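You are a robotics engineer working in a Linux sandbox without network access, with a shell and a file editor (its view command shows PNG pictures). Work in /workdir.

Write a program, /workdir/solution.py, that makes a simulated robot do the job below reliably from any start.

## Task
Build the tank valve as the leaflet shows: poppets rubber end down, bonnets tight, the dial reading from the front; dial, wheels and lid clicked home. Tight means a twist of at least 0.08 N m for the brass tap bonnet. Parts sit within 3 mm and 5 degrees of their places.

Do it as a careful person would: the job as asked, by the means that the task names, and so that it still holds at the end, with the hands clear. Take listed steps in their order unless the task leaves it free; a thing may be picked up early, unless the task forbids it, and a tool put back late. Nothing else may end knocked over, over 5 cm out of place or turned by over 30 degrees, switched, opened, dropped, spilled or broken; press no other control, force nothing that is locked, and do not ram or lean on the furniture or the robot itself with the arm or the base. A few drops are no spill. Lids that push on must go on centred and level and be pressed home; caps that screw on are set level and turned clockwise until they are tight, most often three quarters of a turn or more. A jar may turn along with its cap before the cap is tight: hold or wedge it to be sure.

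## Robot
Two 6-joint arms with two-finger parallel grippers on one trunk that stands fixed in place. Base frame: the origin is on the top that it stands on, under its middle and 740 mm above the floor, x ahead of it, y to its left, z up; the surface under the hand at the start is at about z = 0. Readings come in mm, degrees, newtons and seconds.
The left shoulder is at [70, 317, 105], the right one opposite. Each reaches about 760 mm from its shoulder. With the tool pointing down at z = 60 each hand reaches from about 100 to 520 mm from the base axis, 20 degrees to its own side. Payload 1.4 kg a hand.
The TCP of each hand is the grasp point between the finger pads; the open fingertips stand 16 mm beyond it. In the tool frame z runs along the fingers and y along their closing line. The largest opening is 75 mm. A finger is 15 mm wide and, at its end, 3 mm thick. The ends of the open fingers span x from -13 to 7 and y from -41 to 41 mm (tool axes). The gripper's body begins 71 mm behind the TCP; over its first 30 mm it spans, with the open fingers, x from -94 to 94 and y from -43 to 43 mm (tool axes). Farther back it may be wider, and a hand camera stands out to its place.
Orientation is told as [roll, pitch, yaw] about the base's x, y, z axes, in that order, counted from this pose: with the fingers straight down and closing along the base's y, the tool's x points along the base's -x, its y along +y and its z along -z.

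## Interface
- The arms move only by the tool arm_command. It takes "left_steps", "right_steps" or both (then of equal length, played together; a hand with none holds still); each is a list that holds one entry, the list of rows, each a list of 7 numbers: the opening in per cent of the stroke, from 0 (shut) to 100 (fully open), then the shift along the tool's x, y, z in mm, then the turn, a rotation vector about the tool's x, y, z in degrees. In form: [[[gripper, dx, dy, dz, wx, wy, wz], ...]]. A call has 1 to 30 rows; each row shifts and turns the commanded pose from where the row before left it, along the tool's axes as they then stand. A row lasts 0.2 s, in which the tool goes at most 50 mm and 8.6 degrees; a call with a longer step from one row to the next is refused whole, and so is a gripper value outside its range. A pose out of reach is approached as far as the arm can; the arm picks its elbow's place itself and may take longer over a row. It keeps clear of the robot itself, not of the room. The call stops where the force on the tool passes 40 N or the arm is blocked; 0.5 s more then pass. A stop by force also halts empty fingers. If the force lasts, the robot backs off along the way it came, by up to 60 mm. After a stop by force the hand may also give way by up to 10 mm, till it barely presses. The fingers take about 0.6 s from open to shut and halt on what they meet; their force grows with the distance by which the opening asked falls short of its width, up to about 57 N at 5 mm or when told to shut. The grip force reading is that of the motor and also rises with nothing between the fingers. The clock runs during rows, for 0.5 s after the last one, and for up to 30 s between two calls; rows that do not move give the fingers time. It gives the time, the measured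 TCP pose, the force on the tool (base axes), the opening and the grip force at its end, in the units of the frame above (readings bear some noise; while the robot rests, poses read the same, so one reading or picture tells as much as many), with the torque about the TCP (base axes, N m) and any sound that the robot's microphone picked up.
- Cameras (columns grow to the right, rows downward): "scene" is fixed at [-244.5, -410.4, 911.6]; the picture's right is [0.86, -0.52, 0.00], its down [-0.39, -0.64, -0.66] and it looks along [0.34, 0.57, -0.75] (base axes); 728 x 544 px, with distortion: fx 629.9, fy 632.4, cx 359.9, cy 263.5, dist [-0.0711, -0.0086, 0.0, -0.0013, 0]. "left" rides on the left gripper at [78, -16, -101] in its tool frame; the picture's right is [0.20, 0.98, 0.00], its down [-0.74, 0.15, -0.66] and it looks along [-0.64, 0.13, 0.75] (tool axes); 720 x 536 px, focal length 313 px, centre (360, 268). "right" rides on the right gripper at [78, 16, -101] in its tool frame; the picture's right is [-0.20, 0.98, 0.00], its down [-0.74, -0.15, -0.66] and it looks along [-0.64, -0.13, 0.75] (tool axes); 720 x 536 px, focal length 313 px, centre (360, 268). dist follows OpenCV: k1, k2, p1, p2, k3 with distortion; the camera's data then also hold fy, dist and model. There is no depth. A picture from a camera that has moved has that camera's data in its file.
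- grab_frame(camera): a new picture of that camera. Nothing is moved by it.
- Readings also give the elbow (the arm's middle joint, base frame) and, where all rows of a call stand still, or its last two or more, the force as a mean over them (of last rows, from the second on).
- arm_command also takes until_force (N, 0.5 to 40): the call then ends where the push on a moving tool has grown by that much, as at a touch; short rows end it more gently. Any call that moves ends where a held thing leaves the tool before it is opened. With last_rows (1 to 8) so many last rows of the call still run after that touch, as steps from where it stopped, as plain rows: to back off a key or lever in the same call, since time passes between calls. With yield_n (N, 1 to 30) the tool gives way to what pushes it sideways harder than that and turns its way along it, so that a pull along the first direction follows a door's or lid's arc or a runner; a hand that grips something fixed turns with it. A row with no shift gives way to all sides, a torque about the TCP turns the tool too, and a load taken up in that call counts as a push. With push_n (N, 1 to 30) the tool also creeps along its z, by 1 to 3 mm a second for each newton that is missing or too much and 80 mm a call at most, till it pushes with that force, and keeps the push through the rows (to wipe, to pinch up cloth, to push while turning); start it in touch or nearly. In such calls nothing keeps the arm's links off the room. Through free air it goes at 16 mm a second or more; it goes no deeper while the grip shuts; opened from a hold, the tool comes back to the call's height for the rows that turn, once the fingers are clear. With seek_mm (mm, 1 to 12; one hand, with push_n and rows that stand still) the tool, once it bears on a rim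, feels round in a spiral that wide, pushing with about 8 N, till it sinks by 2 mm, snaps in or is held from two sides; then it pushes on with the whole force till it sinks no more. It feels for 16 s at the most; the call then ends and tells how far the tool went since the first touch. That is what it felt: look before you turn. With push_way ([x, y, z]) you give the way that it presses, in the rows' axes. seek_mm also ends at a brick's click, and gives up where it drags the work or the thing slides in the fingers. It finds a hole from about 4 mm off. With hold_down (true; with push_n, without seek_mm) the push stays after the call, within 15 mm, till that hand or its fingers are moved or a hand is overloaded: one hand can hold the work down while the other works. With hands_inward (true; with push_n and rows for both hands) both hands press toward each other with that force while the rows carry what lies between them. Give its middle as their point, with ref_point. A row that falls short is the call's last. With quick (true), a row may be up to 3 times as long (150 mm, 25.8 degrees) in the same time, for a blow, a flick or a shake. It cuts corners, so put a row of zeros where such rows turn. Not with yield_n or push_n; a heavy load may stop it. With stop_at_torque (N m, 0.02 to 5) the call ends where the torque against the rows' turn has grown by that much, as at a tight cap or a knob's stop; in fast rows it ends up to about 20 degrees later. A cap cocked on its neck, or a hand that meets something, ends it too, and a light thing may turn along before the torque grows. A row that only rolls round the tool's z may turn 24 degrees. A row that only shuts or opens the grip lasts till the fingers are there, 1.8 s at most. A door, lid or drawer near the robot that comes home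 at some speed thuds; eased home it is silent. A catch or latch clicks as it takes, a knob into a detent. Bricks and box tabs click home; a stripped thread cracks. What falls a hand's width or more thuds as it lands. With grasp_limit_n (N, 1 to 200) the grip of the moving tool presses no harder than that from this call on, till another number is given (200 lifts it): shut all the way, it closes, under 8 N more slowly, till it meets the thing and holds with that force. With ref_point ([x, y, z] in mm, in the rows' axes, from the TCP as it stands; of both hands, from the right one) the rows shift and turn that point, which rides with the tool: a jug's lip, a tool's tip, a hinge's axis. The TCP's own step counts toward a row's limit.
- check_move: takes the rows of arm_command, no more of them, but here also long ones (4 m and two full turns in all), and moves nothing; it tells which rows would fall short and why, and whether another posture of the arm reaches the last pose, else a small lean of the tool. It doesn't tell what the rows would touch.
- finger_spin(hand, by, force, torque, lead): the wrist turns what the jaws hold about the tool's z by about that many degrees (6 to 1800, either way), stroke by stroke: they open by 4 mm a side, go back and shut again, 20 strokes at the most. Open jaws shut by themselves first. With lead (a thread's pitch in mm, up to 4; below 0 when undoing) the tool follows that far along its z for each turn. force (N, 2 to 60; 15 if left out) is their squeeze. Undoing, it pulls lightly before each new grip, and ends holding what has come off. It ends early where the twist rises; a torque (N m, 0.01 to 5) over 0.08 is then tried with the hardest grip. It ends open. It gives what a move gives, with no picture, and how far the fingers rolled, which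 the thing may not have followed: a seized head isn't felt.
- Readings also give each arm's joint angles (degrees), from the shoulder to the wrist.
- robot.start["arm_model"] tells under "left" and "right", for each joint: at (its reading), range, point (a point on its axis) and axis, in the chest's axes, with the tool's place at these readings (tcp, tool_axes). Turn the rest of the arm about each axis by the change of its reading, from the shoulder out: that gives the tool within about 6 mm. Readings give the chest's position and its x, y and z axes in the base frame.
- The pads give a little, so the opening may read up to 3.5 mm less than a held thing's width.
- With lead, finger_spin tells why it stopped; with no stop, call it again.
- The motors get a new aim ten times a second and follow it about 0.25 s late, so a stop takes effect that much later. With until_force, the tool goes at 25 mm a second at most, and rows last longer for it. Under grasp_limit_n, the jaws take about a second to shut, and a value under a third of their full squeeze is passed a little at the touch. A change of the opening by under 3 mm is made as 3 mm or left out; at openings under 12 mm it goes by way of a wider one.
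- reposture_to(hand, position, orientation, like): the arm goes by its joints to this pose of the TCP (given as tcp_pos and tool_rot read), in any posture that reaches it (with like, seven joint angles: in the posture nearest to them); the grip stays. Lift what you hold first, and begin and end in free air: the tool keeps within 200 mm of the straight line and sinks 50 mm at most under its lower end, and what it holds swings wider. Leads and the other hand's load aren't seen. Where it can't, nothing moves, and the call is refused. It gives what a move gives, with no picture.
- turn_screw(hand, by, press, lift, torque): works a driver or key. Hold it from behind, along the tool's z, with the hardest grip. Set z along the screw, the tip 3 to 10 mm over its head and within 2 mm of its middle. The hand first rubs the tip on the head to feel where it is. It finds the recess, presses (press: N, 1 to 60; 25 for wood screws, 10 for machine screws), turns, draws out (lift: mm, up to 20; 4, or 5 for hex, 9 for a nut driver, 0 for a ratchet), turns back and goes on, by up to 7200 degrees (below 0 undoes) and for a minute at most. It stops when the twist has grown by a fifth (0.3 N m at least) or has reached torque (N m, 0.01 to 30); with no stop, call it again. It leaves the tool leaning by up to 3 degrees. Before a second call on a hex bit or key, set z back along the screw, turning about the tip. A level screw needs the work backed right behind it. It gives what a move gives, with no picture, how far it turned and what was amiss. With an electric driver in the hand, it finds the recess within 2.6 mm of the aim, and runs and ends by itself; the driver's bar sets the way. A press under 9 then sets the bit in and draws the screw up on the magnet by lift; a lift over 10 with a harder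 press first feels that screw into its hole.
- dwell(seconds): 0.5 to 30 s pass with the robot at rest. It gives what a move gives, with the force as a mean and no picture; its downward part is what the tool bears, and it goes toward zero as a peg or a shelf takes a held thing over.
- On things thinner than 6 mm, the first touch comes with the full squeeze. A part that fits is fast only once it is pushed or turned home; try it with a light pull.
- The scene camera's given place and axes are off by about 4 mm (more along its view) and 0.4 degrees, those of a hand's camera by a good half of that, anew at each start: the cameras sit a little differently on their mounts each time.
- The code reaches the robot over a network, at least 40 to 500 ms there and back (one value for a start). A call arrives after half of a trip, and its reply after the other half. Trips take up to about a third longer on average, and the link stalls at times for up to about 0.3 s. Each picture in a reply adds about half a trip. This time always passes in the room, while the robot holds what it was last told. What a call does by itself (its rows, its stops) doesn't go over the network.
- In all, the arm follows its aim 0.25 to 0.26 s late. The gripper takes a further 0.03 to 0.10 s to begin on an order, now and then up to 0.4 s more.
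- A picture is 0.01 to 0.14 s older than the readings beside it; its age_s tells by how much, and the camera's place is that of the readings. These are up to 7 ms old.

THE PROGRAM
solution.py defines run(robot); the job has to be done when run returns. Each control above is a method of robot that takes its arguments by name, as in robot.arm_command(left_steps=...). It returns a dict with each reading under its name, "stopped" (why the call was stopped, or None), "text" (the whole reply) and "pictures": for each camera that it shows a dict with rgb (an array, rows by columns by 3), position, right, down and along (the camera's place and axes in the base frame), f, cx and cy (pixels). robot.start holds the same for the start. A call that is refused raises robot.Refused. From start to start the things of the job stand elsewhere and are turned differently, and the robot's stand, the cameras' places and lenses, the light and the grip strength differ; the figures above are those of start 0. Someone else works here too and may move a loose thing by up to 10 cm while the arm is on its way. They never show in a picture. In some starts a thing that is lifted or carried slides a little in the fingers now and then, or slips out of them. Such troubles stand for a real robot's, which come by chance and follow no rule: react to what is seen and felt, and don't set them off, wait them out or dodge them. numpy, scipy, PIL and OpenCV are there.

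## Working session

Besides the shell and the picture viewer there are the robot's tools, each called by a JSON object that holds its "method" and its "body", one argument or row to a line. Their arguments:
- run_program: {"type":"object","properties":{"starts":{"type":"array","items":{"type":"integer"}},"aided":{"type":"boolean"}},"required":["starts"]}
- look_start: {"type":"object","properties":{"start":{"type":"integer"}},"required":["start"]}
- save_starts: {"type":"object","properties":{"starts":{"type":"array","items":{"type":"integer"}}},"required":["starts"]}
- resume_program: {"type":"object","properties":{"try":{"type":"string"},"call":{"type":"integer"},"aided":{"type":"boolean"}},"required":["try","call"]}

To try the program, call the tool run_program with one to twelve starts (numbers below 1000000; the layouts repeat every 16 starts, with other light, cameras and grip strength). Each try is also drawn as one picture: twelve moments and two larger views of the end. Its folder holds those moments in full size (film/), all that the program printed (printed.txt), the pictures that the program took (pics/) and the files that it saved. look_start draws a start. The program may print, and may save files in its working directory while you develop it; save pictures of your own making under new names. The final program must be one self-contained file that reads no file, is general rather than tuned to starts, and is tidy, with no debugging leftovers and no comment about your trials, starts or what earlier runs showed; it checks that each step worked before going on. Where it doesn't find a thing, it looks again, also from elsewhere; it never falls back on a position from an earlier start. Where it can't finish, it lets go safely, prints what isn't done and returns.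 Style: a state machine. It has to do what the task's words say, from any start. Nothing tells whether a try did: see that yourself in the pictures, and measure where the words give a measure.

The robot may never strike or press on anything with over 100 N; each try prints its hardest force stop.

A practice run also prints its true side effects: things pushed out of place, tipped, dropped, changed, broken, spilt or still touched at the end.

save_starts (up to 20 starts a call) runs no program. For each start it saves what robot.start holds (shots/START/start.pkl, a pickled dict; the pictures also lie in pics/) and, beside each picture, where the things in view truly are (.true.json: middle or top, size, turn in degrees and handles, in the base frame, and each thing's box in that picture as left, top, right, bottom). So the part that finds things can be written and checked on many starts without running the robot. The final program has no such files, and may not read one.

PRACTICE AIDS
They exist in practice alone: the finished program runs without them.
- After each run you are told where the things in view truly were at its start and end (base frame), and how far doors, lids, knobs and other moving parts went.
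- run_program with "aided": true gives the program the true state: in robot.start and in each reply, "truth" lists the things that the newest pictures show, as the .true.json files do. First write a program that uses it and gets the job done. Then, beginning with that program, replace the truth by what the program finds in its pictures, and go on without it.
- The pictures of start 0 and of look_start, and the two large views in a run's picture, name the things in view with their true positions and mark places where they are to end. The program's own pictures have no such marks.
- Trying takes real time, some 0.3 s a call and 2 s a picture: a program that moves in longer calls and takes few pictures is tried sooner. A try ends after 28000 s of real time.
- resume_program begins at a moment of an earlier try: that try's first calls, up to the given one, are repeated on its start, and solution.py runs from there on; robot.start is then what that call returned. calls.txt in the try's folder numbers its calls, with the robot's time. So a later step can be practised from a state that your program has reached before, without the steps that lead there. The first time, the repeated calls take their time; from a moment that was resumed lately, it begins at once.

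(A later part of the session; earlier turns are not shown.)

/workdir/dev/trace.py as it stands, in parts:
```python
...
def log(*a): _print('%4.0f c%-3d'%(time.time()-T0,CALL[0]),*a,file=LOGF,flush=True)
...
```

```bash
cd /workdir && sed -n 606,772p runs/019_start135/log.txt | grep -v "lag mm\|base valve" | sed 's/stopped in row \([0-9]*\) ([a-z]* hand): the force on the tool changed by as much as was asked/STOP\1/; s/{.until_force.: \([0-9.]*\)}/u\1/; s/  */ /g' | cut -c1-240
```

```text
 632 c250 MOVE green wheel right cost 4.0 from [449.3 64.9 8. ] tilt 23/23 w 33 bite 4 final
 632 c250 APPROACH
 634 c251 arm r 18 t766 tcp [334.1, -7.9, 136.7] F [-1.9, -1.3, -0.2] w 55.1
 636 c252 arm r 18 t771 tcp [442.6, 65.1, 72.2] F [-2.0, -1.8, 0.5] w 55.1
 637 c253 confirm green wheel True at [448.4 65.3 9. ] tilt 0 yaw 20 doubt 0.9 scores [0.63, 0.63, 0.63, 0.62]
 637 c253 GRASP
 638 c254 arm r 2 t772 tcp [448.8, 68.6, 52.4] F [0.6, 1.4, 0.7] w 55.1
 638 c255 arm r 6 u12 t774 tcp [445.9, 65.3, 24.2] F [3.3, 1.1, -0.1] w 55.1
 639 c256 arm r 1 t775 tcp [447.0, 66.8, 26.3] F [4.2, 1.7, -1.2] w 55.1
 640 c257 arm r 3 {'grasp_limit_n': 30.0} t778 tcp [447.5, 67.4, 26.8] F [0.1, 0.4, -0.4] w 33.0
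 641 c258 arm r 5 t780 tcp [446.2, 68.0, 72.3] F [-3.1, -1.6, -0.7] w 33.0
 642 c259 load green wheel q0.65 242 at [449.3 65.9 55.2] tilt 3.6 yaw 20.3
 642 c259 in hand [-0.2 0.5 -1. -0.1 -3.6 0.4] slide [-1.3 0.6 -0.8 -0.1 -3.6 0.4]
 642 c259 CARRY
 644 c260 arm r 13 t783 tcp [326.8, -128.1, 146.6] F [1.4, 0.0, 1.1] w 33.0
 644 c260 INSERT
 645 c261 load green wheel q0.54 245 at [ 328.8 -127.9 131.2] tilt 0.8 yaw 0.3
 645 c261 in hand [-0.1 0.5 -1.4 0.1 -2.6 0.4] slide [ 0.3 -0. -0.4 0.1 1. -0.1]
 645 c261 base off [ 0.2 -0.4 1.4 0.1 -0.6 0.1]
 645 c261 over seat [ -0.5 -0.8 121.7 0.5 1. 0.2]
 646 c262 arm r 3 u10 t785 tcp [328.3, -126.2, 133.1] F [-0.8, -0.3, 0.0] w 33.0
 647 c263 load green wheel q0.59 245 at [ 330.5 -126.2 117.2] tilt 1.8 yaw -0.3
 647 c263 in hand [-0.6 0.5 -1.1 0.1 -1.4 0.6] slide [ 0. -0.1 -0.2 0.1 2.2 0.1]
 647 c263 base off [-0.3 1.2 1.2 0.2 -0.5 0.2]
 647 c263 over seat [ 1.7 -0.7 107.9 1.4 -0.3 -0.4]
 648 c264 arm r 1 t786 tcp [326.6, -125.3, 131.4] F [0.3, -0.6, 0.3] w 33.0
 649 c265 arm r 3 u7 t788 tcp [326.1, -125.0, 127.3] F [0.4, 0.1, 0.1] w 33.0 STOP3
 649 c266 load green wheel q0.54 242 at [ 328.3 -125.3 111.9] tilt 2.1 yaw 0.6
 649 c266 in hand [ 0.2 0.6 -1.5 0. -3.7 0.3] slide [ 0.3 0. -0.6 0.1 -0.1 -0.1]
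 649 c266 base off [-0.8 1. 0.8 0.2 -0.3 0.4]
 649 c266 over seat [ -0.3 -0.2 103. -2.2 -0.4 0.5]
 650 c267 arm r 2 t790 tcp [326.0, -124.6, 130.2] F [-0.1, 0.2, -0.4] w 33.0
 651 c268 load green wheel q0.56 244 at [ 328.1 -124.9 114.5] tilt 0.6 yaw 0.4
 651 c268 in hand [-0.3 0.5 -1.4 0.1 -2. 0.6] slide [ 0.2 -0. -0.4 0.1 1.6 0.1]
 651 c268 base off [-0.7 1.2 1. 0.2 -0.3 0.3]
 651 c268 over seat [ -0.5 0.4 105.6 -0.6 -0.1 0.3]
 652 c269 arm r 1 t791 tcp [326.6, -125.7, 131.2] F [0.6, -0.3, -0.1] w 33.0
 652 c270 arm r 1 t792 tcp [326.7, -125.8, 130.0] F [0.1, 1.0, 0.7] w 33.0
 653 c271 arm r 1 t793 tcp [326.5, -125.0, 130.8] F [-0.1, 0.4, -0.3] w 33.0
 654 c272 arm r 3 u7 t794 tcp [326.0, -123.9, 128.6] F [-0.5, 0.0, -0.2] w 33.0 STOP3
 655 c273 load green wheel q0.58 243 at [ 328.1 -123.9 113.1] tilt 1.1 yaw -0.1
 655 c273 in hand [ 0.3 0.6 -1.4 0.1 -4.3 0.5] slide [ 0.3 0. -0.4 0.2 -0.8 0.1]
 655 c273 base off [-0.6 0.9 0.9 0.2 -0.4 0.3]
 655 c273 over seat [ -0.6 1.5 104.2 -1.3 0.4 -0.2]
 656 c274 arm r 1 t796 tcp [325.9, -123.5, 130.8] F [0.4, -0.3, -1.3] w 33.0
 657 c275 load green wheel q0.58 242 at [ 328. -123.5 115.3] tilt 1.4 yaw 0.2
 657 c275 in hand [ 0.3 0.6 -1.4 0.1 -4.4 0.5] slide [ 0.3 0. -0.4 0.2 -0.8 0. ]
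 657 c275 base off [-1. 1.5 1.5 0.3 -0.3 0.4]
 657 c275 over seat [ -0.4 1.4 105.9 -1.7 0.3 0.1]
 657 c276 arm r 1 t797 tcp [327.5, -126.8, 130.6] F [1.6, 0.5, 0.8] w 33.0
 658 c277 arm r 1 t798 tcp [326.0, -126.6, 131.3] F [-0.7, -0.8, -0.5] w 33.0
 659 c278 arm r 1 t799 tcp [326.5, -125.9, 130.9] F [-0.1, 0.2, 0.4] w 33.0
 660 c279 arm r 3 u7 t800 tcp [326.1, -125.6, 127.5] F [0.5, -1.0, 3.5] w 33.0
 661 c280 arm r 6 u7 t802 tcp [326.3, -122.3, 123.1] F [-0.3, -4.3, 7.1] w 33.0
 662 c281 load green wheel q0.64 220 at [ 328.4 -121.5 107.3] tilt 9.5 yaw -0.6
 662 c281 in hand [ 2.9 0.3 -0.2 -0.4 -15.7 1.2] slide [ 0.3 -0.2 0.5 -0.3 -12.1 0.7]
 662 c281 PRINT Setback: the green wheel has slid in the fingers
 662 c281 RECOVER
 663 c282 arm r 3 t804 tcp [326.6, -123.4, 139.1] F [0.5, 0.1, -0.6] w 33.0
 663 c282 CARRY
 667 c283 arm r 23 t810 tcp [293.8, -88.5, 155.4] F [-0.2, -0.2, 0.5] w 33.0
 671 c284 arm r 23 t815 tcp [313.2, -19.2, 164.9] F [-0.1, -2.3, -0.3] w 33.0
 675 c285 arm r 23 t820 tcp [257.4, 98.5, 69.8] F [-0.2, -0.5, -0.2] w 33.0
 675 c285 SET_DOWN
 676 c286 load green wheel q0.83 244 at [269.8 87.4 50. ] tilt 9.3 yaw -89.7
 676 c286 in hand [ 3.9 0.4 0.7 -0.3 -25.3 0.9] slide [ -0.7 -0.2 0.8 -0.2 -21.7 0.4]
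 677 c287 arm r 4 t822 tcp [254.4, 100.7, 39.9] F [-1.8, -3.2, 8.4] w 33.0
 677 c288 arm r 10 u5 t823 tcp [254.3, 100.7, 41.8] F [0.4, 0.4, 1.6] w 33.0 STOP3
 678 c289 arm r 11 u9 t825 tcp [254.5, 100.7, 41.6] F [-0.7, -0.6, 1.3] w 33.0 STOP4
 678 c289 PRINT Setback: the green wheel does not get down to the bench there
 678 c289 RECOVER
 678 c289 CARRY
 682 c290 arm r 22 t830 tcp [270.1, 84.4, 126.1] F [-0.3, 0.9, -0.1] w 33.0
 685 c291 arm r 21 t835 tcp [202.4, 98.0, 124.6] F [-1.7, -0.5, -0.1] w 33.0
 689 c292 arm r 21 t840 tcp [210.4, 121.1, 69.6] F [1.8, 0.8, -0.4] w 33.0
 689 c292 SET_DOWN
 689 c293 load green wheel q0.82 225 at [209.2 119.8 52. ] tilt 0.7 yaw 59.9
 689 c293 in hand [ 3.9 0.3 0.7 -0.4 -25.5 1. ] slide [ -0.8 -0.2 0.9 -0.2 -21.9 0.6]
 690 c294 arm r 4 t842 tcp [210.5, 123.0, 40.1] F [2.8, -0.4, 8.5] w 33.0
 691 c295 arm r 1 t843 tcp [210.9, 122.6, 39.6] F [0.6, -1.8, 12.5] w 33.0
 692 c296 arm r 10 u5 t844 tcp [211.1, 122.3, 41.7] F [-1.1, -0.7, 1.0] w 33.0 STOP3
 693 c297 arm r 11 u9 t846 tcp [211.1, 122.8, 42.1] F [1.2, -0.7, 0.8] w 33.0 STOP5
 693 c297 PRINT Setback: the green wheel does not get down to the bench there
 693 c297 RECOVER
 693 c297 CARRY
 697 c298 arm r 21 t851 tcp [178.0, 101.3, 131.4] F [0.3, -0.8, -0.6] w 33.0
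 700 c299 arm r 21 t856 tcp [217.2, 91.5, 129.0] F [-0.2, 1.8, 1.1] w 33.0
 703 c300 arm r 21 t861 tcp [194.0, 129.2, 73.4] F [1.0, -0.3, 0.8] w 33.0
 703 c300 SET_DOWN
 704 c301 load green wheel q0.79 225 at [210.2 119. 53.9] tilt 1.9 yaw -89.4
 704 c301 in hand [ 3.8 0.4 0.7 -0.3 -25. 0.8] slide [ -0.8 -0.2 0.8 -0.2 -21.4 0.4]
 705 c302 arm r 4 t863 tcp [193.9, 131.2, 40.6] F [-2.3, -3.5, 7.6] w 33.0
 706 c303 arm r 9 u5 t864 tcp [193.5, 131.1, 41.5] F [0.7, -1.3, -1.0] w 33.0 STOP3
 707 c304 arm r 10 u9 t866 tcp [193.9, 130.8, 41.5] F [-1.3, 0.4, -0.2] w 33.0 STOP3
 707 c304 PRINT Setback: the green wheel does not get down to the bench there
 707 c304 RECOVER
 707 c304 CARRY
 711 c305 arm r 21 t871 tcp [211.6, 90.6, 129.4] F [-0.5, -2.7, -0.2] w 33.0
 714 c306 arm r 21 t876 tcp [143.2, 79.5, 125.1] F [1.1, 0.6, 0.1] w 33.0
 717 c307 arm r 21 t881 tcp [151.2, 93.6, 73.3] F [-0.2, 0.5, -0.1] w 32.9
 717 c307 SET_DOWN
 717 c308 load green wheel q0.76 245 at [149.9 91.8 54.9] tilt 2.6 yaw 58.2
 717 c308 in hand [ 3.8 0.3 0.5 -1.1 -23.1 2.1] slide [ -0.3 -0.1 0.8 -1. -19.5 1.7]
 718 c309 arm r 4 t883 tcp [150.8, 92.4, 36.8] F [0.7, -1.5, 3.0] w 32.9
 719 c310 arm r 8 u5 t884 tcp [150.6, 92.3, 37.6] F [-1.0, -0.9, -0.2] w 32.9 STOP3
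 720 c311 arm r 9 u9 t885 tcp [150.5, 92.3, 37.6] F [-0.8, -0.2, 0.8] w 32.9 STOP4
 720 c311 PRINT Setback: the green wheel does not get down to the bench there
 720 c311 RECOVER
 720 c311 CARRY
 724 c312 arm r 22 t891 tcp [159.0, 100.5, 133.0] F [-0.9, -1.7, -0.6] w 32.9
 728 c313 arm r 21 t896 tcp [235.5, 133.1, 136.7] F [-1.0, -0.4, -0.2] w 32.9
 730 c314 arm r 21 t900 tcp [223.2, 192.8, 137.0] F [0.0, 0.4, -0.3] w 32.9 right hand out of reach, approached as far as the arm can: row 18 (row 18: the arm would meet the other arm; short by 19.0 mm and 2.0 degrees)
 730 c314 PRINT Setback: the right arm did not arrive (None)
 730 c314 RECOVER
 730 c314 CARRY
 735 c315 arm r 30 t907 tcp [183.0, 160.0, 119.7] F [-0.1, 0.0, 0.0] w 32.9
 740 c316 arm r 29 t914 tcp [182.1, 212.9, 71.4] F [2.1, 2.4, 0.8] w 32.9
 740 c316 SET_DOWN
 741 c317 load green wheel q0.55 221 at [182. 211.4 50.3] tilt 4.7 yaw 61.1
 741 c317 in hand [ 3. 0.5 0.1 -0.5 -18.4 1.1] slide [ -0.2 0. 0.7 -0.3 -14.9 0.7]
 742 c318 arm r 4 t916 tcp [178.9, 211.3, 38.8] F [-1.1, -1.2, -0.2] w 32.9
 743 c319 arm r 7 u5 t918 tcp [179.3, 213.4, 33.0] F [-0.5, -1.2, -0.5] w 32.9 STOP7
 744 c320 arm r 5 u9 t920 tcp [178.9, 213.1, 32.5] F [-1.0, -1.3, 0.1] w 32.9 STOP4
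 744 c321 arm r 3 t921 tcp [179.4, 213.5, 32.2] F [-1.2, -1.8, 0.5] w 41.9
 745 c322 arm r 6 t923 tcp [180.5, 210.9, 77.3] F [-1.2, -0.9, -1.0] w 41.9
 745 c322 SURVEY
 745 c322 PLAN
```

```bash
cd /workdir && sed -n 991,1140p runs/019_start135/log.txt | grep -v "lag mm\|base valve" | sed 's/stopped in row \([0-9]*\) ([a-z]* hand): the force on the tool changed by as much as was asked/STOP\1/; s/{.until_force.: \([0-9.]*\)}/u\1/; s/  */ /g' | cut -c1-330 | head -75
```

```text
 812 c400 MOVE lid left cost 6.2 from [574.6 193.8 13.4] tilt 23/22 w 37 bite 5 final
 812 c400 APPROACH
 813 c401 arm r 13 t1051 tcp [285.2, -300.0, 433.0] F [0.3, 0.3, -0.9] w 40.2
 814 c402 arm l 15 t1055 tcp [572.7, 196.0, 78.7] F [0.0, 0.5, -0.3] w 59.1
 815 c403 confirm lid True at [573. 190.7 14.3] tilt 0 yaw -163 doubt 1.2 scores [0.86, 0.86, 0.85, 0.41]
 815 c403 GRASP
 816 c404 arm l 2 t1057 tcp [570.1, 191.5, 55.3] F [-3.3, 0.4, -1.0] w 59.1
 816 c405 arm l 5 u12 t1058 tcp [571.1, 192.2, 31.6] F [2.5, -0.1, 0.6] w 59.1
 817 c406 arm l 3 {'grasp_limit_n': 57} t1060 tcp [570.6, 191.9, 31.6] F [-0.9, 0.0, 0.0] w 36.7
 818 c407 arm l 5 t1062 tcp [571.6, 193.7, 78.3] F [3.1, -1.4, -0.7] w 36.7
 818 c408 load lid q0.83 790 at [573.4 192.7 61.6] tilt 0.4 yaw -162.2
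 818 c408 in hand [-0.3 -0.1 -1.3 -0.4 -0.2 -0.1] slide [ 0. -0. -0.8 -0.4 -0.1 -0.1]
 818 c408 CARRY
 822 c409 arm l 21 t1067 tcp [354.9, -95.8, 173.0] F [13.0, 0.4, 3.7] w 36.3
 822 c409 PRINT Setback: the left arm did not arrive (None)
 822 c409 RECOVER
 822 c409 CARRY
 825 c410 arm l 16 t1071 tcp [244.2, 54.5, 173.3] F [1.5, -1.0, 0.2] w 36.1
 827 c411 arm l 15 t1075 tcp [171.2, 161.4, 83.0] F [0.7, 0.4, -0.1] w 36.1
 827 c411 PRINT Setback: the left arm did not arrive (None)
 827 c411 RECOVER
 827 c411 CARRY
 830 c412 arm l 24 t1081 tcp [163.6, 196.8, 121.9] F [0.4, -0.2, -0.1] w 36.1
 832 c413 arm l 23 t1086 tcp [240.3, 180.4, 73.1] F [-0.2, 0.4, -0.5] w 36.1 the left upper arm leant on something, up to 5 N
 832 c413 SET_DOWN
 833 c414 load lid q0.83 791 at [238.4 182.2 53. ] tilt 0.7 yaw 116.9
 833 c414 in hand [0.5 0.1 1.7 0.9 0.1 2.8] slide [ 0.8 -0. 2.9 1.2 0.3 3. ]
 834 c415 arm l 3 t1088 tcp [240.9, 177.1, 44.1] F [0.3, 0.3, 0.8] w 36.1
 835 c416 arm l 8 u5 t1091 tcp [241.5, 178.1, 33.4] F [-1.1, 0.2, 0.0] w 36.1 STOP8
 835 c417 arm l 3 t1092 tcp [241.5, 178.0, 33.4] F [1.3, -1.0, -0.9] w 46.1
 835 c418 arm l 6 t1094 tcp [242.1, 178.3, 78.2] F [-0.2, 0.0, 0.2] w 46.1
 835 c418 SURVEY
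 835 c418 PLAN
 836 c418 MOVE lid right cost 5.8 from [240.3 179.6 13.4] tilt 23/22 w 37 bite 5 final
 836 c418 APPROACH
 837 c419 arm l 19 t1099 tcp [284.8, 298.3, 431.5] F [-0.5, -1.3, -1.5] w 46.1
 838 c420 arm r 21 t1104 tcp [239.6, 185.3, 84.3] F [0.8, 3.5, 0.1] w 59.1
 839 c421 confirm lid True at [238.2 182.3 14.9] tilt 1 yaw -60 doubt 1.1 scores [0.72, 0.72, 0.52, 0.28]
 839 c421 GRASP
 839 c422 arm r 2 t1106 tcp [235.7, 189.9, 66.1] F [-0.4, 0.9, 0.3] w 59.1
 840 c423 arm r 6 u12 t1108 tcp [235.7, 189.8, 39.5] F [1.1, 1.5, 0.4] w 59.1
 840 c424 arm r 3 {'grasp_limit_n': 57} t1109 tcp [235.1, 190.3, 40.4] F [-0.4, -0.4, 0.3] w 36.7
 841 c425 arm r 5 t1111 tcp [235.5, 187.4, 85.7] F [-0.5, -0.2, -1.1] w 36.7
 841 c426 load lid q0.72 787 at [237.3 180.3 60.6] tilt 0.5 yaw -60.2
 841 c426 in hand [ 0.2 0.5 -0.7 0.1 -0. -0.1] slide [ 0.9 0.5 0.3 -0.1 -0. -0.2]
 841 c426 CARRY
 845 c427 arm r 30 t1118 tcp [355.8, -7.8, 204.3] F [4.0, 20.1, 2.3] w 36.7
 845 c427 PRINT Setback: the right arm did not arrive (None)
 845 c427 RECOVER
 845 c427 CARRY
 850 c428 arm r 29 t1124 tcp [224.9, 34.1, 51.6] F [0.7, 1.9, 17.2] w 36.7 stops so far: 1, the hardest at 54 N stopped in row 26 (right hand): the force on the tool passed its limit at 54 N (the readings are from after the stop); the commanded pose is now the measured one
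 850 c428 PRINT Setback: the right arm did not arrive (stopped in row 26 (right hand): the force on the tool passed its limit at 54 N (the readings are from after the stop); the commanded pose is now the measured one)
 850 c428 RECOVER
 850 c428 CARRY
 854 c429 arm r 22 t1130 tcp [232.0, 186.8, 75.7] F [-1.3, -2.8, -1.6] w 36.7 stops so far: 1, the hardest at 54 N
 854 c429 SET_DOWN
 855 c430 load lid q0.27 752 at [237.2 180.2 52.3] tilt 16.7 yaw -150.1
 855 c430 in hand [-3.3 1.1 -1.8 -0.1 14.9 -0.1] slide [-0.5 0.6 -1.4 -0.2 15. -0. ]
 856 c431 arm r 3 t1131 tcp [232.4, 186.8, 47.8] F [-0.3, 1.5, 0.0] w 36.7 stops so far: 1, the hardest at 54 N
 857 c432 arm r 8 u5 t1134 tcp [232.1, 186.8, 39.3] F [-0.6, -1.8, -0.8] w 36.7 stops so far: 1, the hardest at 54 N STOP8
 857 c433 arm r 3 t1135 tcp [231.8, 187.6, 40.3] F [-0.5, -1.2, 0.5] w 45.8 stops so far: 1, the hardest at 54 N
 858 c434 arm r 6 t1137 tcp [232.3, 186.5, 84.1] F [1.8, 3.4, 0.7] w 45.8 stops so far: 1, the hardest at 54 N
 858 c434 SURVEY
 858 c434 PLAN
 858 c434 MOVE lid right cost 5.8 from [240.2 179.5 13.4] tilt 23/23 w 37 bite 5 final
 858 c434 APPROACH
 859 c435 confirm lid True at [240. 179.9 15.1] tilt 0 yaw 105 doubt 1.1 scores [0.74, 0.74, 0.31, 0.19]
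 859 c435 SURVEY
 859 c435 PLAN
 859 c435 MOVE lid right cost 5.8 from [240. 179.9 13.4] tilt 15/15 w 37 bite 5 final
 859 c435 APPROACH
 861 c436 arm r 16 t1142 tcp [235.7, 183.2, 83.7] F [-1.7, -2.7, -1.1] w 58.8 stops so far: 1, the hardest at 54 N
 862 c437 confirm lid True at [240.2 178. 13.2] tilt 0 yaw -165 doubt 0.9 scores [0.83, 0.83, 0.83, 0.3]
 862 c437 GRASP
 863 c438 arm r 2 t1144 tcp [235.9, 184.9, 65.5] F [2.2, 2.3, 0.7] w 58.8 stops so far: 1, the hardest at 54 N
```

View /workdir/runs/019_start135/film.png

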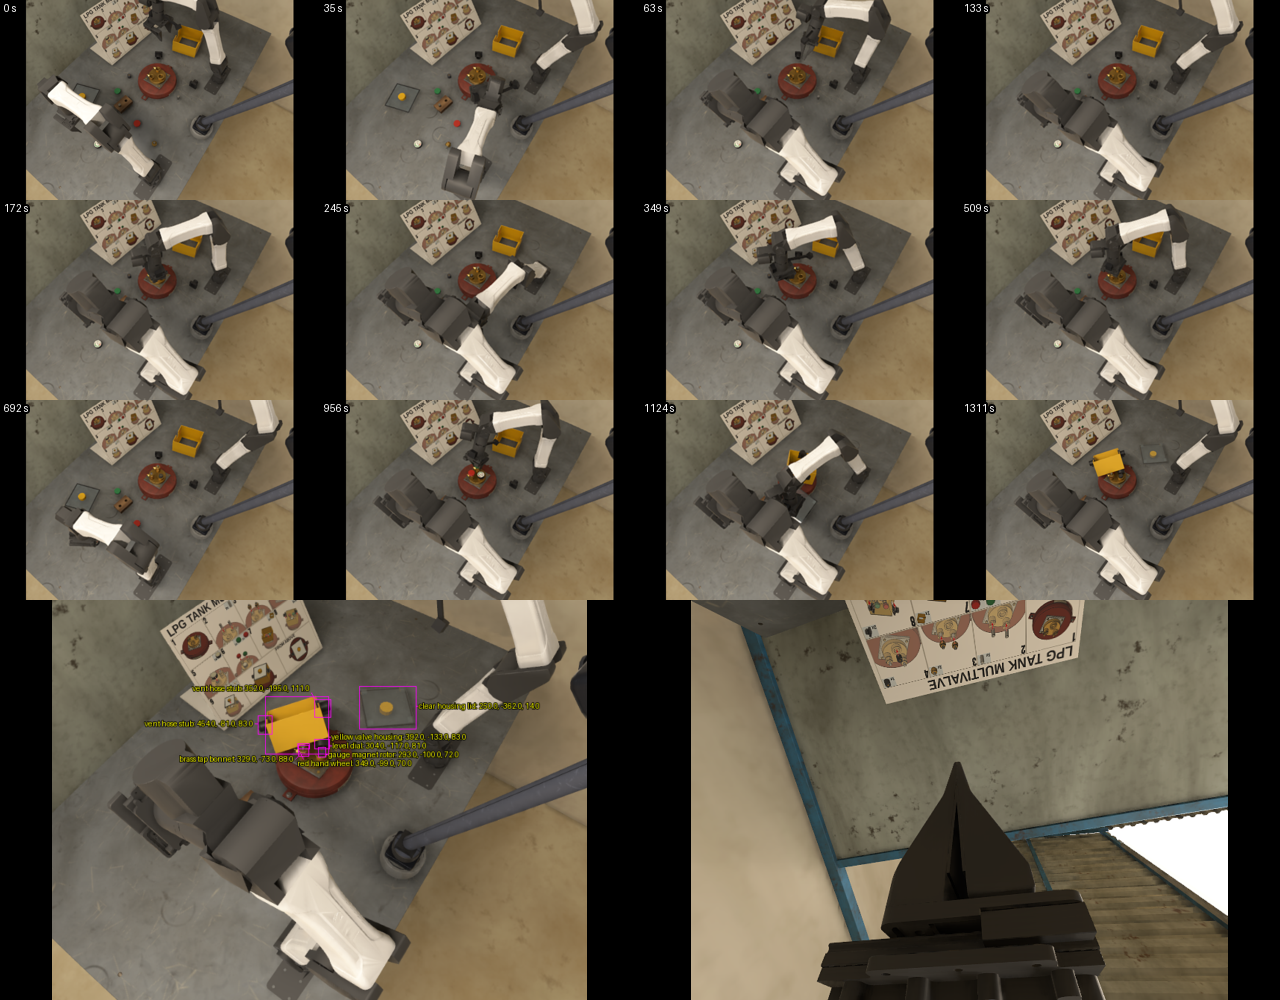

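```bash
cd /workdir && cat dev/show.py && python3 dev/show.py runs/019_start135 259 261 266 273 281 286 && ls runs/019_start135/pics | tail -30
```

```text
"""show.py run_dir [calls or a-b ...] : overlay the logged fits on the pictures"""
from lib import *
d=sys.argv[1]; F=pickle.load(open(d+'/fits.pkl','rb'))['fits']
want=set(); size=int(os.environ.get('SZ',370)); R=os.environ.get('R')
for a in sys.argv[2:]:
    a=a.split('-'); want|=set(range(int(a[0]),int(a[-1])+1))
K={k.name:k for k in list(KINDS.values())+[VALVE]}; ims=[];labs=[]
for c,f in picfiles(d).items():
    if c not in want: continue
    v=View(loadpic(f)); fs=[x for x in F if x["call"]==c and x["kind"]]
    if fs: v.hand=[(gripper_shape(round(fs[0]['width'])),inverse(fs[0]['mount']),1.5)]
    items=[(K[x['kind']].shape,inverse(x['camera'])@x['pose'],(0,255,255) if x['tag']=='base' else (255,255,0)) for x in fs if not(os.environ.get('NOBASE') and x['tag']=='base')]
    main=[x for x in fs if x['tag']!='base']
    if main:
        p=carry(inverse(main[0]['camera'])@main[0]['pose'],K[main[0]['kind']].shape.middle); u=v.pixels(p); r=(float(R) if R else K[main[0]['kind']].shape.radius*1.1+22)*313/norm(p)
    else: u=np.array([360,200.]); r=float(R)*2 if R else 130
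    crop=np.r_[np.clip(u-r,0,(700,516)),np.clip(u+r,20,(720,536))].astype(int)
    if os.environ.get('RAW'): items=[]
    ims.append(overlay(v,items,crop,size=size,gamma=.7)[::-1,::-1]); labs.append(f'{c} '+' '.join(f"{x['tag']} {x['q']:.2f}" for x in fs))
montage(ims,min(len(ims),1500//size),'v/a.png',labs)
448_left.json
448_left.png
453_left.json
453_left.png
460_left.json
460_left.png
467_right.json
467_right.png
472_right.json
472_right.png
477_right.json
477_right.png
482_right.json
482_right.png
484_right.json
484_right.png
489_right.json
489_right.png
504_right.json
504_right.png
511_right.json
511_right.png
518_right.json
518_right.png
527_right.json
527_right.png
534_right.json
534_right.png
541_right.json
541_right.png
```

View /workdir/v/a.png

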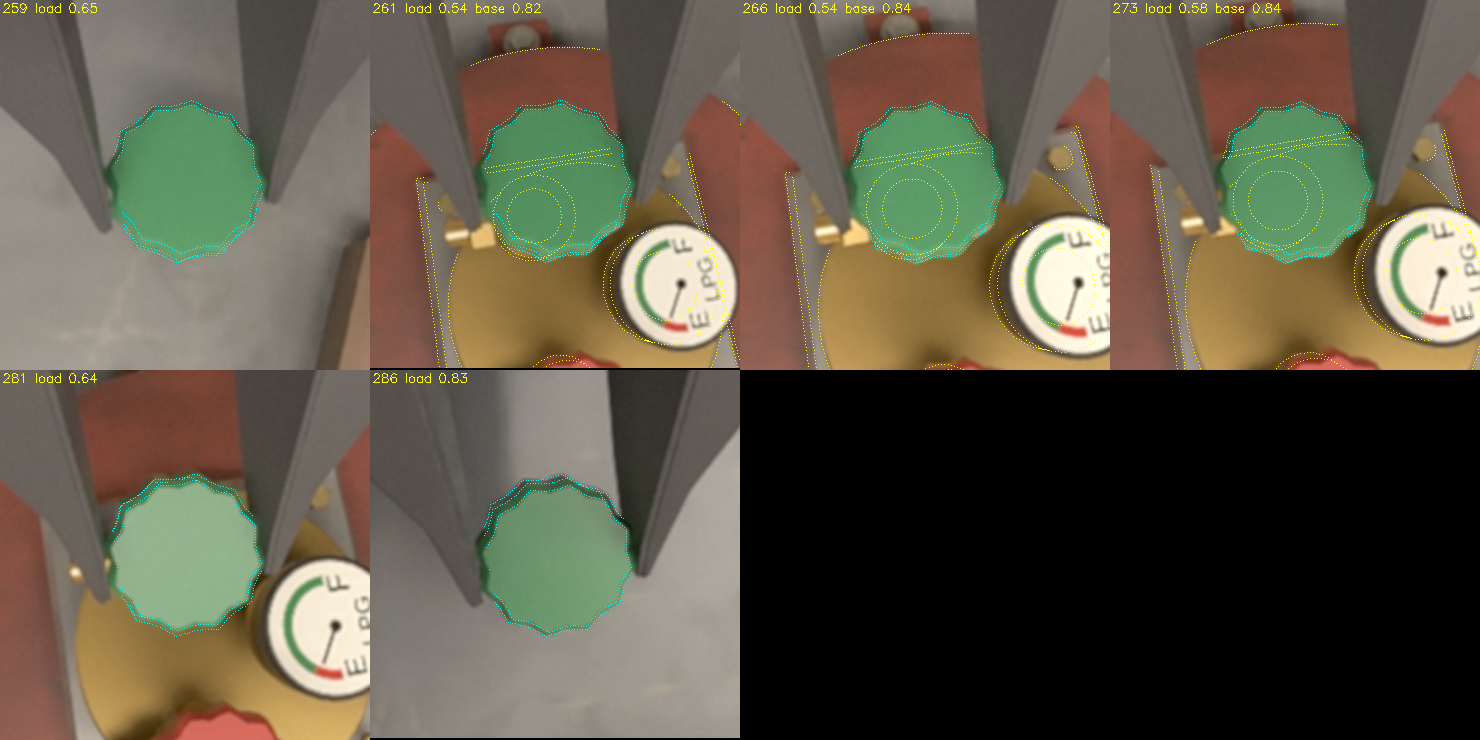

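```bash
cd /workdir && cat > dev/brief.sh <<'E'
#!/bin/bash
# brief.sh run_dir [from_call] [to_call]
awk -v a=${2:-0} -v b=${3:-9999} '{c=substr($2,2)+0; if (c>=a && c<=b) print}' $1/log.txt | grep -v "lag mm\|${HIDE:-base off\|in hand\|FOUND\| base valve\| base housing}" | sed 's/stopped in row \([0-9]*\) ([a-z]* hand): the force on the tool changed by as much as was asked/STOP\1/; s/{.until_force.: \([0-9.]*\)}/u\1/; s/stops so far: [0-9]*, the hardest at [0-9]* N//; s/{.hand.*1.25}//; s/  */ /g; s/^ *[0-9]* c/c/' | cut -c1-${W:-170}
E
grep "PRINT\|MOVE" runs/019_start136/log.txt | cut -c1-200 | head -12; HIDE=' base valve' W=220 dev/brief.sh runs/019_start136 120 150 | head -70
```

```text
 268 c38  MOVE left poppet left cost 4.9 from [305.2 209.   23.8] tilt 8/8 w 12 bite 4 final
 295 c57  MOVE right poppet right cost 6.1 from [240.6 108.9  14.1] tilt 15/15 w 12 bite 4 final
 313 c76  MOVE left bonnet right cost 4.6 from [180.7 203.5  16.2] tilt 23/23 w 22 bite 4.0 final
 403 c120 MOVE right bonnet left cost 36.3 from [171.8 405.2  10.9] tilt 38/52 w 25 bite 4 final
 421 c138 PRINT Setback: the bonnet has slid in the fingers
 434 c146 PRINT Setback: the bonnet does not get down to the bench there
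 440 c152 PRINT Setback: the bonnet does not get down to the bench there
 447 c158 PRINT Setback: the bonnet does not get down to the bench there
 455 c164 PRINT Setback: the bonnet does not get down to the bench there
 463 c170 PRINT Setback: the bonnet does not get down to the bench there
 473 c177 PRINT Setback: the bonnet does not get down to the bench there
 482 c184 PRINT Setback: the bonnet does not get down to the bench there
c120 base off [-0.5 -0.6 0.5 0.1 0.2 -0.1]
c120 check bonnet q0.80 261 at [329.2 26.8 88.9] tilt 0.9 yaw 119.4
c120 off [-0.3 0.4 0.7 0.4 0.8 -0. ] likeness fast True
c120 SURVEY
c120 PLAN
c120 MOVE right bonnet left cost 36.3 from [171.8 405.2 10.9] tilt 38/52 w 25 bite 4 final
c120 APPROACH
c121 arm l 20 t374 tcp [175.8, 403.4, 66.2] F [-0.2, 0.9, -0.1] w 47.5
c122 confirm bonnet True at [170. 404.7 11.5] tilt 90 yaw -42 doubt 0.9 scores [0.61, 0.61, 0.31, 0.27]
c122 GRASP
c123 arm l 2 t375 tcp [173.4, 402.7, 47.3] F [-0.2, 0.4, 0.3] w 47.5
c124 arm l 6 u12 t377 tcp [172.8, 401.6, 21.0] F [0.2, -0.4, 0.4] w 47.5
c125 arm l 1 t378 tcp [173.6, 402.1, 20.8] F [0.1, 0.3, -0.7] w 47.5
c126 arm l 3 {'grasp_limit_n': 30.0} t380 tcp [174.0, 402.9, 20.3] F [-0.4, -0.3, -0.4] w 24.5
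c127 arm l 5 t382 tcp [175.6, 403.4, 64.2] F [1.3, -0.2, -1.1] w 24.5
c128 load bonnet q0.82 245 at [172.5 405.2 57.5] tilt 89.4 yaw -164.8
c128 in hand [ 1.6 -0.4 -2.7 -0.3 -0.4 0.1] slide [ 1.2 -0.3 -2.7 -0.3 -0.4 0. ]
c128 CARRY
c129 arm l 22 t388 tcp [285.9, 274.0, 138.1] F [-0.2, 0.1, -0.6] w 24.5
c130 arm l 22 t393 tcp [329.7, -22.1, 137.5] F [-1.0, 1.1, -1.2] w 24.5
c130 INSERT
c131 load bonnet q0.85 249 at [326.4 -27.6 126.9] tilt 0.3 yaw 60.2
c131 in hand [ 1.8 -0.4 -2.6 -0.5 -0.5 -0.2] slide [ 0.1 0. 0. -0.3 -0.2 -0.3]
c131 base off [-0.3 -0.1 0.4 0. -0.1 -0. ]
c131 over seat [ -1.8 2.1 110.3 0. 0.4 0.1]
c132 arm l 1 t394 tcp [332.6, -21.8, 136.4] F [-1.6, 0.9, -1.5] w 24.5
c133 arm l 4 u10 t396 tcp [331.4, -21.7, 118.6] F [-1.2, 1.0, -1.8] w 24.5
c134 load bonnet q0.84 248 at [328.1 -26.8 108. ] tilt 0.2 yaw 59.6
c134 in hand [ 1.8 -0.4 -2.6 -0.5 -0.5 -0.2] slide [ 0.1 -0. 0. -0.2 -0.1 -0.3]
c134 base off [ 0.3 0.6 -0.2 -0.1 0.1 0.1]
c134 over seat [-1.3 1.2 91.9 0.2 -0.2 -0.4]
c135 arm l 1 t397 tcp [332.9, -21.5, 119.2] F [1.9, -0.5, -0.2] w 24.5
c136 arm l 3 u7 t398 tcp [331.9, -21.9, 116.7] F [1.9, 0.4, 4.3] w 24.5
c137 arm l 9 u7 t401 tcp [330.0, -27.1, 112.0] F [-0.1, 0.2, 7.1] w 24.5
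c138 load bonnet q0.72 201 at [325.9 -33.4 101.4] tilt 16.3 yaw 59.6
c138 in hand [-2.4 -0.5 -2.1 -0.4 18.7 -0. ] slide [ 0.9 -0.1 0.3 -0.2 19.1 -0.2]
c138 PRINT Setback: the bonnet has slid in the fingers
c138 RECOVER
c139 arm l 4 t403 tcp [333.6, -22.3, 123.1] F [-1.9, 1.1, -1.3] w 24.5
c139 CARRY
c140 arm l 24 t409 tcp [291.2, -64.7, 147.7] F [0.2, -0.6, -0.9] w 24.5
c141 arm l 24 t414 tcp [232.5, -148.0, 64.2] F [-0.8, -0.5, 0.0] w 24.4
c141 SET_DOWN
c142 load bonnet q0.73 243 at [ 240.9 -149.4 62.3] tilt 1.2 yaw 180.0
c142 in hand [-2.4 -0.4 -2. 0.1 19.7 -0.6] slide [ 1.1 -0.2 0.3 0.3 20. -0.7]
c143 arm l 4 t417 tcp [230.7, -150.5, 63.6] F [0.9, 1.4, 5.6] w 24.4 stopped in row 4 (left hand): the force on the tool passed its limit at 44 N (the readings are from after the stop); the commanded pose is now the meas
c144 arm l 3 t419 tcp [230.4, -150.3, 65.0] F [0.9, 1.6, 6.0] w 24.4 stopped in row 3 (left hand): the force on the tool passed its limit at 52 N (the readings are from after the stop); the commanded pose is now the meas
c145 arm l 27 u5 t420 tcp [230.6, -150.5, 66.2] F [-0.5, 1.7, 0.9] w 24.4 STOP3
c146 arm l 27 u9 t421 tcp [230.5, -150.4, 66.3] F [-0.4, 1.5, 0.1] w 24.4 STOP4
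c146 PRINT Setback: the bonnet does not get down to the bench there
c146 RECOVER
c146 CARRY
c147 arm l 26 t428 tcp [234.3, -144.3, 67.6] F [-3.2, 7.5, 15.9] w 24.4 
c147 SET_DOWN
c148 load bonnet q0.68 243 at [ 239.6 -149. 60.9] tilt 1.0 yaw 120.4
c148 in hand [-2.1 -0.5 -2.1 -0.6 18.9 -0. ] slide [ 1.2 -0.1 0.3 -0.4 19.3 -0.2]
c149 arm l 4 t429 tcp [233.1, -144.5, 68.3] F [0.1, 1.5, 4.9] w 24.4 stopped in row 2 (left hand): the force on the tool passed its limit at 44 N (the readings are from after the stop); the commanded pose is now the meas
c150 arm l 3 t430 tcp [232.4, -145.1, 68.9] F [-0.7, 0.9, 4.7] w 24.4 stopped in row 2 (left hand): the force on the tool passed its limit at 45 N (the readings are from after the stop); the commanded pose is now the mea
```

```bash
cd /workdir && grep "PRINT\|MOVE" runs/019_start141/log.txt | cut -c1-200 | head -12; HIDE=' base valve\|in hand' W=220 dev/brief.sh runs/019_start141 140 200 | head -120
```

```text
 305 c42  MOVE left poppet left cost 4.3 from [195.1  51.2  14.1] tilt 0/0 w 12 bite 4 final
 329 c62  MOVE right poppet left cost 5.5 from [342.9 199.   24.1] tilt 0/0 w 12 bite 4 final
 348 c85  MOVE left bonnet left cost 3.6 from [180.6 196.8  16.2] tilt 8/8 w 22 bite 4.0 final
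 436 c128 PRINT Setback: no arm can bring the right bonnet to its place
 440 c131 PRINT Setback: no arm can bring the right bonnet to its place
 443 c133 PRINT Setback: no arm can bring the right bonnet to its place
 446 c135 PRINT Setback: no arm can bring the right bonnet to its place
 448 c137 PRINT Setback: no arm can bring the right bonnet to its place
 451 c139 PRINT Setback: no arm can bring the right bonnet to its place
 454 c141 PRINT Setback: no arm can bring the right bonnet to its place
 456 c143 PRINT Setback: no arm can bring the right bonnet to its place
 459 c145 PRINT Setback: no arm can bring the right bonnet to its place
c140 arm r 7 t419 tcp [163.8, 168.3, 186.6] F [-0.8, -2.3, -0.7] w 14.3
c141 FOUND in 141 bonnet [160.1 355.6 10.9] tilt 90 yaw 21 doubt 2.8
c141 view 141 leads [] missing []
c141 SURVEY
c141 PLAN
c141 PRINT Setback: no arm can bring the right bonnet to its place
c141 RECOVER
c141 SURVEY
c142 arm r 4 t422 tcp [181.2, 143.9, 193.9] F [0.2, 1.1, 1.0] w 14.3
c143 FOUND in 143 bonnet [162.9 356.2 10.9] tilt 90 yaw 24 doubt 3.0
c143 view 143 leads [] missing []
c143 SURVEY
c143 PLAN
c143 PRINT Setback: no arm can bring the right bonnet to its place
c143 RECOVER
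c143 SURVEY
c144 arm r 6 t424 tcp [240.8, 121.7, 194.4] F [0.2, -0.6, -1.2] w 14.3
c145 FOUND in 145 bonnet [162.2 355.5 10.9] tilt 90 yaw 25 doubt 3.6
c145 view 145 leads [] missing []
c145 SURVEY
c145 PLAN
c145 PRINT Setback: no arm can bring the right bonnet to its place
c145 RECOVER
c145 SURVEY
c146 arm r 4 t427 tcp [244.0, 135.4, 190.0] F [-0.8, -1.7, -0.1] w 14.3
c147 FOUND in 147 bonnet [161.4 355.2 10.9] tilt 90 yaw 25 doubt 3.6
c147 view 147 leads [] missing []
c147 SURVEY
c147 PLAN
c147 PRINT Setback: no arm can bring the right bonnet to its place
c147 RECOVER
c147 SURVEY
c148 arm r 4 t430 tcp [241.5, 87.7, 219.7] F [-0.2, 0.3, -0.3] w 14.3
c149 FOUND in 149 bonnet [162. 355.9 10.9] tilt 90 yaw 25 doubt 4.0
c149 view 149 leads [] missing []
c149 SURVEY
c149 PLAN
c149 PRINT Setback: no arm can bring the right bonnet to its place
c149 RECOVER
c149 SURVEY
c150 arm r 5 t432 tcp [230.9, 175.6, 178.3] F [-1.3, -2.5, -1.5] w 14.3
c151 FOUND in 151 bonnet [160.1 356.9 10.9] tilt 90 yaw 23 doubt 3.1
c151 view 151 leads [] missing []
c151 SURVEY
c151 PLAN
c151 PRINT Setback: no arm can bring the right bonnet to its place
c151 RECOVER
c151 SURVEY
c152 arm r 4 t435 tcp [165.1, 148.0, 186.7] F [0.3, 1.8, 0.5] w 14.3
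c153 FOUND in 153 bonnet [161.5 357.8 10.9] tilt 90 yaw 23 doubt 3.1
c153 view 153 leads [] missing []
c153 SURVEY
c153 PLAN
c153 PRINT Setback: no arm can bring the right bonnet to its place
c153 RECOVER
c153 SURVEY
c154 arm r 4 t438 tcp [185.7, 174.5, 179.6] F [-1.3, -2.6, -1.3] w 14.3
c155 FOUND in 155 bonnet [162.6 354.6 10.9] tilt 90 yaw 24 doubt 2.8
c155 view 155 leads [] missing []
c155 SURVEY
c155 PLAN
c155 PRINT Setback: no arm can bring the right bonnet to its place
c155 RECOVER
c155 SURVEY
c156 arm r 11 t442 tcp [157.7, 188.7, 195.9] F [1.1, 2.5, 0.5] w 14.3
c157 FOUND in 157 bonnet [160.9 357.9 10.9] tilt 90 yaw 25 doubt 2.5
c157 view 157 leads [] missing []
c157 SURVEY
c157 PLAN
c157 PRINT Setback: no arm can bring the right bonnet to its place
c157 RECOVER
c157 SURVEY
c158 arm r 6 t445 tcp [155.2, 121.6, 206.6] F [0.4, 2.8, 0.7] w 14.3
c159 FOUND in 159 bonnet [164. 358.4 10.9] tilt 90 yaw 27 doubt 2.9
c159 view 159 leads [] missing []
c159 SURVEY
c159 PLAN
c159 MOVE right bonnet left cost 67.0 from [164. 358.4 10.9] tilt 30/60 w 25 bite 1 final
c159 APPROACH
c160 arm r 16 t450 tcp [284.9, -297.6, 431.4] F [0.3, 0.8, 0.1] w 14.3
c161 arm l 15 t454 tcp [165.6, 366.8, 64.1] F [1.0, -0.7, 0.6] w 46.9
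c162 confirm bonnet True at [159.7 356.3 11.2] tilt 90 yaw -137 doubt 0.9 scores [0.67, 0.67, 0.34, 0.31]
c162 GRASP
c163 arm l 2 t455 tcp [158.2, 363.2, 44.4] F [0.2, 0.1, 0.2] w 46.9
c164 arm l 6 u12 t457 tcp [159.5, 363.6, 18.9] F [-1.0, -0.1, 0.7] w 46.9
c165 arm l 1 t458 tcp [157.2, 364.0, 18.2] F [1.0, -0.1, -0.5] w 46.9
c166 arm l 3 {'grasp_limit_n': 30.0} t460 tcp [157.7, 364.5, 18.2] F [-0.3, 0.5, -0.4] w 24.5
c167 arm l 5 t462 tcp [158.7, 364.5, 62.8] F [0.4, 0.2, -0.4] w 24.5
c168 load bonnet q0.79 211 at [161. 357.2 57. ] tilt 92.0 yaw -158.0
c168 CARRY
c169 arm l 29 t469 tcp [308.3, -34.8, 139.7] F [0.6, -1.2, -0.2] w 24.5
c169 INSERT
c170 load bonnet q0.77 212 at [327.2 -23.9 124.9] tilt 0.9 yaw -0.0
c170 base off [-0.6 0.3 0.3 0. -0.2 0. ]
c170 over seat [ -1.3 2.8 108.4 0.4 1. 0.1]
c171 arm l 1 t470 tcp [307.7, -38.6, 140.8] F [-0.1, 0.0, -0.8] w 24.5
c172 arm l 4 u10 t471 tcp [309.2, -38.9, 125.9] F [0.0, 0.8, 0.3] w 24.5
c173 load bonnet q0.76 211 at [328.5 -28. 111.2] tilt 0.5 yaw -0.1
c173 base off [ 0.3 0.8 -0.2 -0. -0.1 0.2]
c173 over seat [-0.7 -1.9 95.2 0.2 -0.3 0.1]
c174 arm l 1 t472 tcp [310.9, -36.6, 123.0] F [1.0, -1.2, -1.1] w 24.5
c175 arm l 1 t473 tcp [309.5, -37.3, 122.0] F [0.2, -0.6, 0.3] w 24.5
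c176 arm l 1 t474 tcp [310.3, -36.8, 123.0] F [0.1, 0.5, -1.4] w 24.5
c177 arm l 3 u7 t475 tcp [311.2, -36.8, 120.3] F [-0.3, -0.9, 1.3] w 24.5
c178 arm l 8 u7 t477 tcp [316.2, -37.2, 120.1] F [-0.2, 0.8, -0.2] w 24.5 STOP7
c179 load bonnet q0.82 168 at [335.8 -26.5 105.8] tilt 3.7 yaw 1.2
c179 base off [ 0.6 0.8 -0.4 -0. -0. 0.2]
c179 over seat [ 7.2 -0.7 90. -0.9 -3.5 1.3]
c180 arm l 1 t478 tcp [315.7, -36.8, 120.6] F [0.0, 0.3, -1.4] w 24.5
c181 load bonnet q0.82 168 at [335.3 -26.1 106.3] tilt 3.5 yaw 1.2
c181 base off [ 0.6 0.9 0.2 -0. -0. 0.3]
c181 over seat [ 6.5 -0.3 90. -0.6 -3.3 1.3]
c182 arm l 1 t479 tcp [309.9, -37.8, 123.3] F [-0.4, -0.1, -1.1] w 24.5
c183 arm l 1 t480 tcp [310.8, -36.9, 122.9] F [0.8, -1.0, -0.3] w 24.5
c184 arm l 3 u7 t481 tcp [310.5, -36.5, 118.1] F [0.4, -0.8, 1.0] w 24.5
c185 arm l 7 u7 t483 tcp [309.9, -36.8, 106.7] F [-2.1, 0.6, 3.8] w 24.5
c185 RELEASE
c186 arm l 3 t484 tcp [309.9, -37.2, 106.3] F [-0.4, 0.5, 0.6] w 34.3
c187 arm l 5 t486 tcp [311.9, -38.2, 139.3] F [0.1, -0.3, 0.3] w 34.3
c187 CHECK
```

```bash
cd /workdir && HIDE=' base valve\|in hand\|base off' W=260 dev/brief.sh runs/019_start141 187 205; echo; grep "PRINT\|MOVE" runs/019_start140/log.txt | cut -c1-200 | tail -22
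```

```text
c187 arm l 5 t486 tcp [311.9, -38.2, 139.3] F [0.1, -0.3, 0.3] w 34.3
c187 CHECK
c188 check bonnet q0.75 285 at [328.8 -26.8 93.2] tilt 1.0 yaw -0.8
c188 off [ 0.1 -0. 5. -0.2 -1. -0. ] likeness fast False
c188 SCREW
c189 arm l 26 t493 tcp [322.0, -38.8, 131.7] F [-1.3, 2.6, -1.8] w 34.3
c191 arm l 6 u12 t495 tcp [327.1, -40.4, 106.1] F [0.5, -0.2, -0.1] w 34.3
c192 arm l 1 t496 tcp [324.4, -40.1, 103.9] F [0.8, -0.9, 0.4] w 34.3
c193 fin l 0 t524 tcp [316.5, -34.3, 104.2] F [1.8, -0.5, -0.4] w 34.6 fingers rolled: 290.0 strokes: 3
c194 arm l 2 u12 t525 tcp [323.3, -38.8, 104.0] F [-1.3, 2.3, -0.9] w 34.6
c195 arm l 1 t526 tcp [326.0, -40.2, 102.7] F [-1.7, 2.3, -1.0] w 34.6
c196 arm l 1 t527 tcp [323.6, -36.9, 102.9] F [1.0, -2.4, -0.3] w 34.6
c197 arm l 1 t528 tcp [324.7, -39.1, 105.4] F [-0.4, 0.2, -0.5] w 34.6
c198 fin l 0 t558 tcp [306.0, -42.7, 100.9] F [1.3, -2.3, -0.1] w 0.0 fingers rolled: 250.0 strokes: 2 stopped: the grip shut on nothing
c198 PRINT Setback: the left arm cannot reach that pose
c198 RECOVER
c199 arm l 3 t559 tcp [306.1, -41.7, 100.5] F [0.0, -0.3, 1.3] w 31.1
c200 arm l 4 t561 tcp [306.9, -42.1, 131.8] F [-1.1, 1.9, -0.7] w 31.1
c200 FINISH
c201 arm l 26 t567 tcp [285.8, 299.9, 431.7] F [0.0, -0.4, 0.4] w 31.1
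c201 PRINT Not done: right bonnet, rotor, dial, red wheel, green wheel, housing, left hose stub, right hose stub, lid

 534 c199 MOVE dial left cost 4.7 from [236.8 183.1   7.5] tilt 15/15 w 36 bite 4 final
 557 c224 MOVE red wheel right cost 2.7 from [175.2 -34.3   8. ] tilt 8/8 w 33 bite 4 final
 581 c244 MOVE green wheel left cost 5.9 from [225.4 344.4   8. ] tilt 23/23 w 33 bite 4 final
 608 c266 MOVE housing right cost 2.6 from [ 293.9 -315.6   37.6] tilt 15/15 w 3 bite 8 final
 633 c286 MOVE left hose stub right cost 12.3 from [ 316.3 -473.1   18.9] tilt 15/15 w 26 bite 5 final
 638 c291 PRINT Setback: the fingers did not close on the hose stub
 639 c293 MOVE left hose stub right cost 18.3 from [ 316.8 -473.3   18.6] tilt 15/15 w 26 bite 5 final
 644 c298 PRINT Setback: the fingers did not close on the hose stub
 646 c300 MOVE left hose stub right cost 24.3 from [ 317.3 -472.7   18.7] tilt 15/15 w 26 bite 5 final
 651 c305 PRINT Setback: the fingers did not close on the hose stub
 653 c307 MOVE left hose stub right cost 30.3 from [ 317.4 -473.2   18.4] tilt 15/15 w 26 bite 5 final
 658 c312 PRINT Setback: the fingers did not close on the hose stub
 660 c314 MOVE left hose stub right cost 36.3 from [ 316.4 -473.7   18.7] tilt 15/15 w 26 bite 5 final
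 665 c319 PRINT Setback: the fingers did not close on the hose stub
 667 c321 MOVE left hose stub right cost 23.7 from [ 316.1 -473.7   18.8] tilt 0/0 w 31.5 bite 5 RELAY [ 300. -450.    0.] tilt 0>0
 683 c335 MOVE left hose stub right cost 7.1 from [ 300.4 -449.8   18.9] tilt 15/15 w 31.5 bite 5 final
 705 c353 MOVE right hose stub right cost 53.2 from [ 148.  -331.5   18.9] tilt 23/23 w 31.5 bite 5 RELAY [ 300. -450.    0.] tilt 0>0
 724 c367 MOVE right hose stub right cost 5.8 from [ 299.1 -450.9   18.9] tilt 8/8 w 31.5 bite 5 final
 744 c385 MOVE lid left cost 6.4 from [568.3  54.7  13.4] tilt 23/23 w 37 bite 5 final
 749 c389 PRINT Setback: the left arm did not arrive (stopped in row 2 (left hand): the force on the tool passed its limit at 40 N (the readings are from after the stop); the commanded pose is now the
 753 c392 MOVE lid left cost 8.4 from [569.8  51.5  13.4] tilt 30/30 w 37 bite 2 final
 783 c422 PRINT The valve is built.
```

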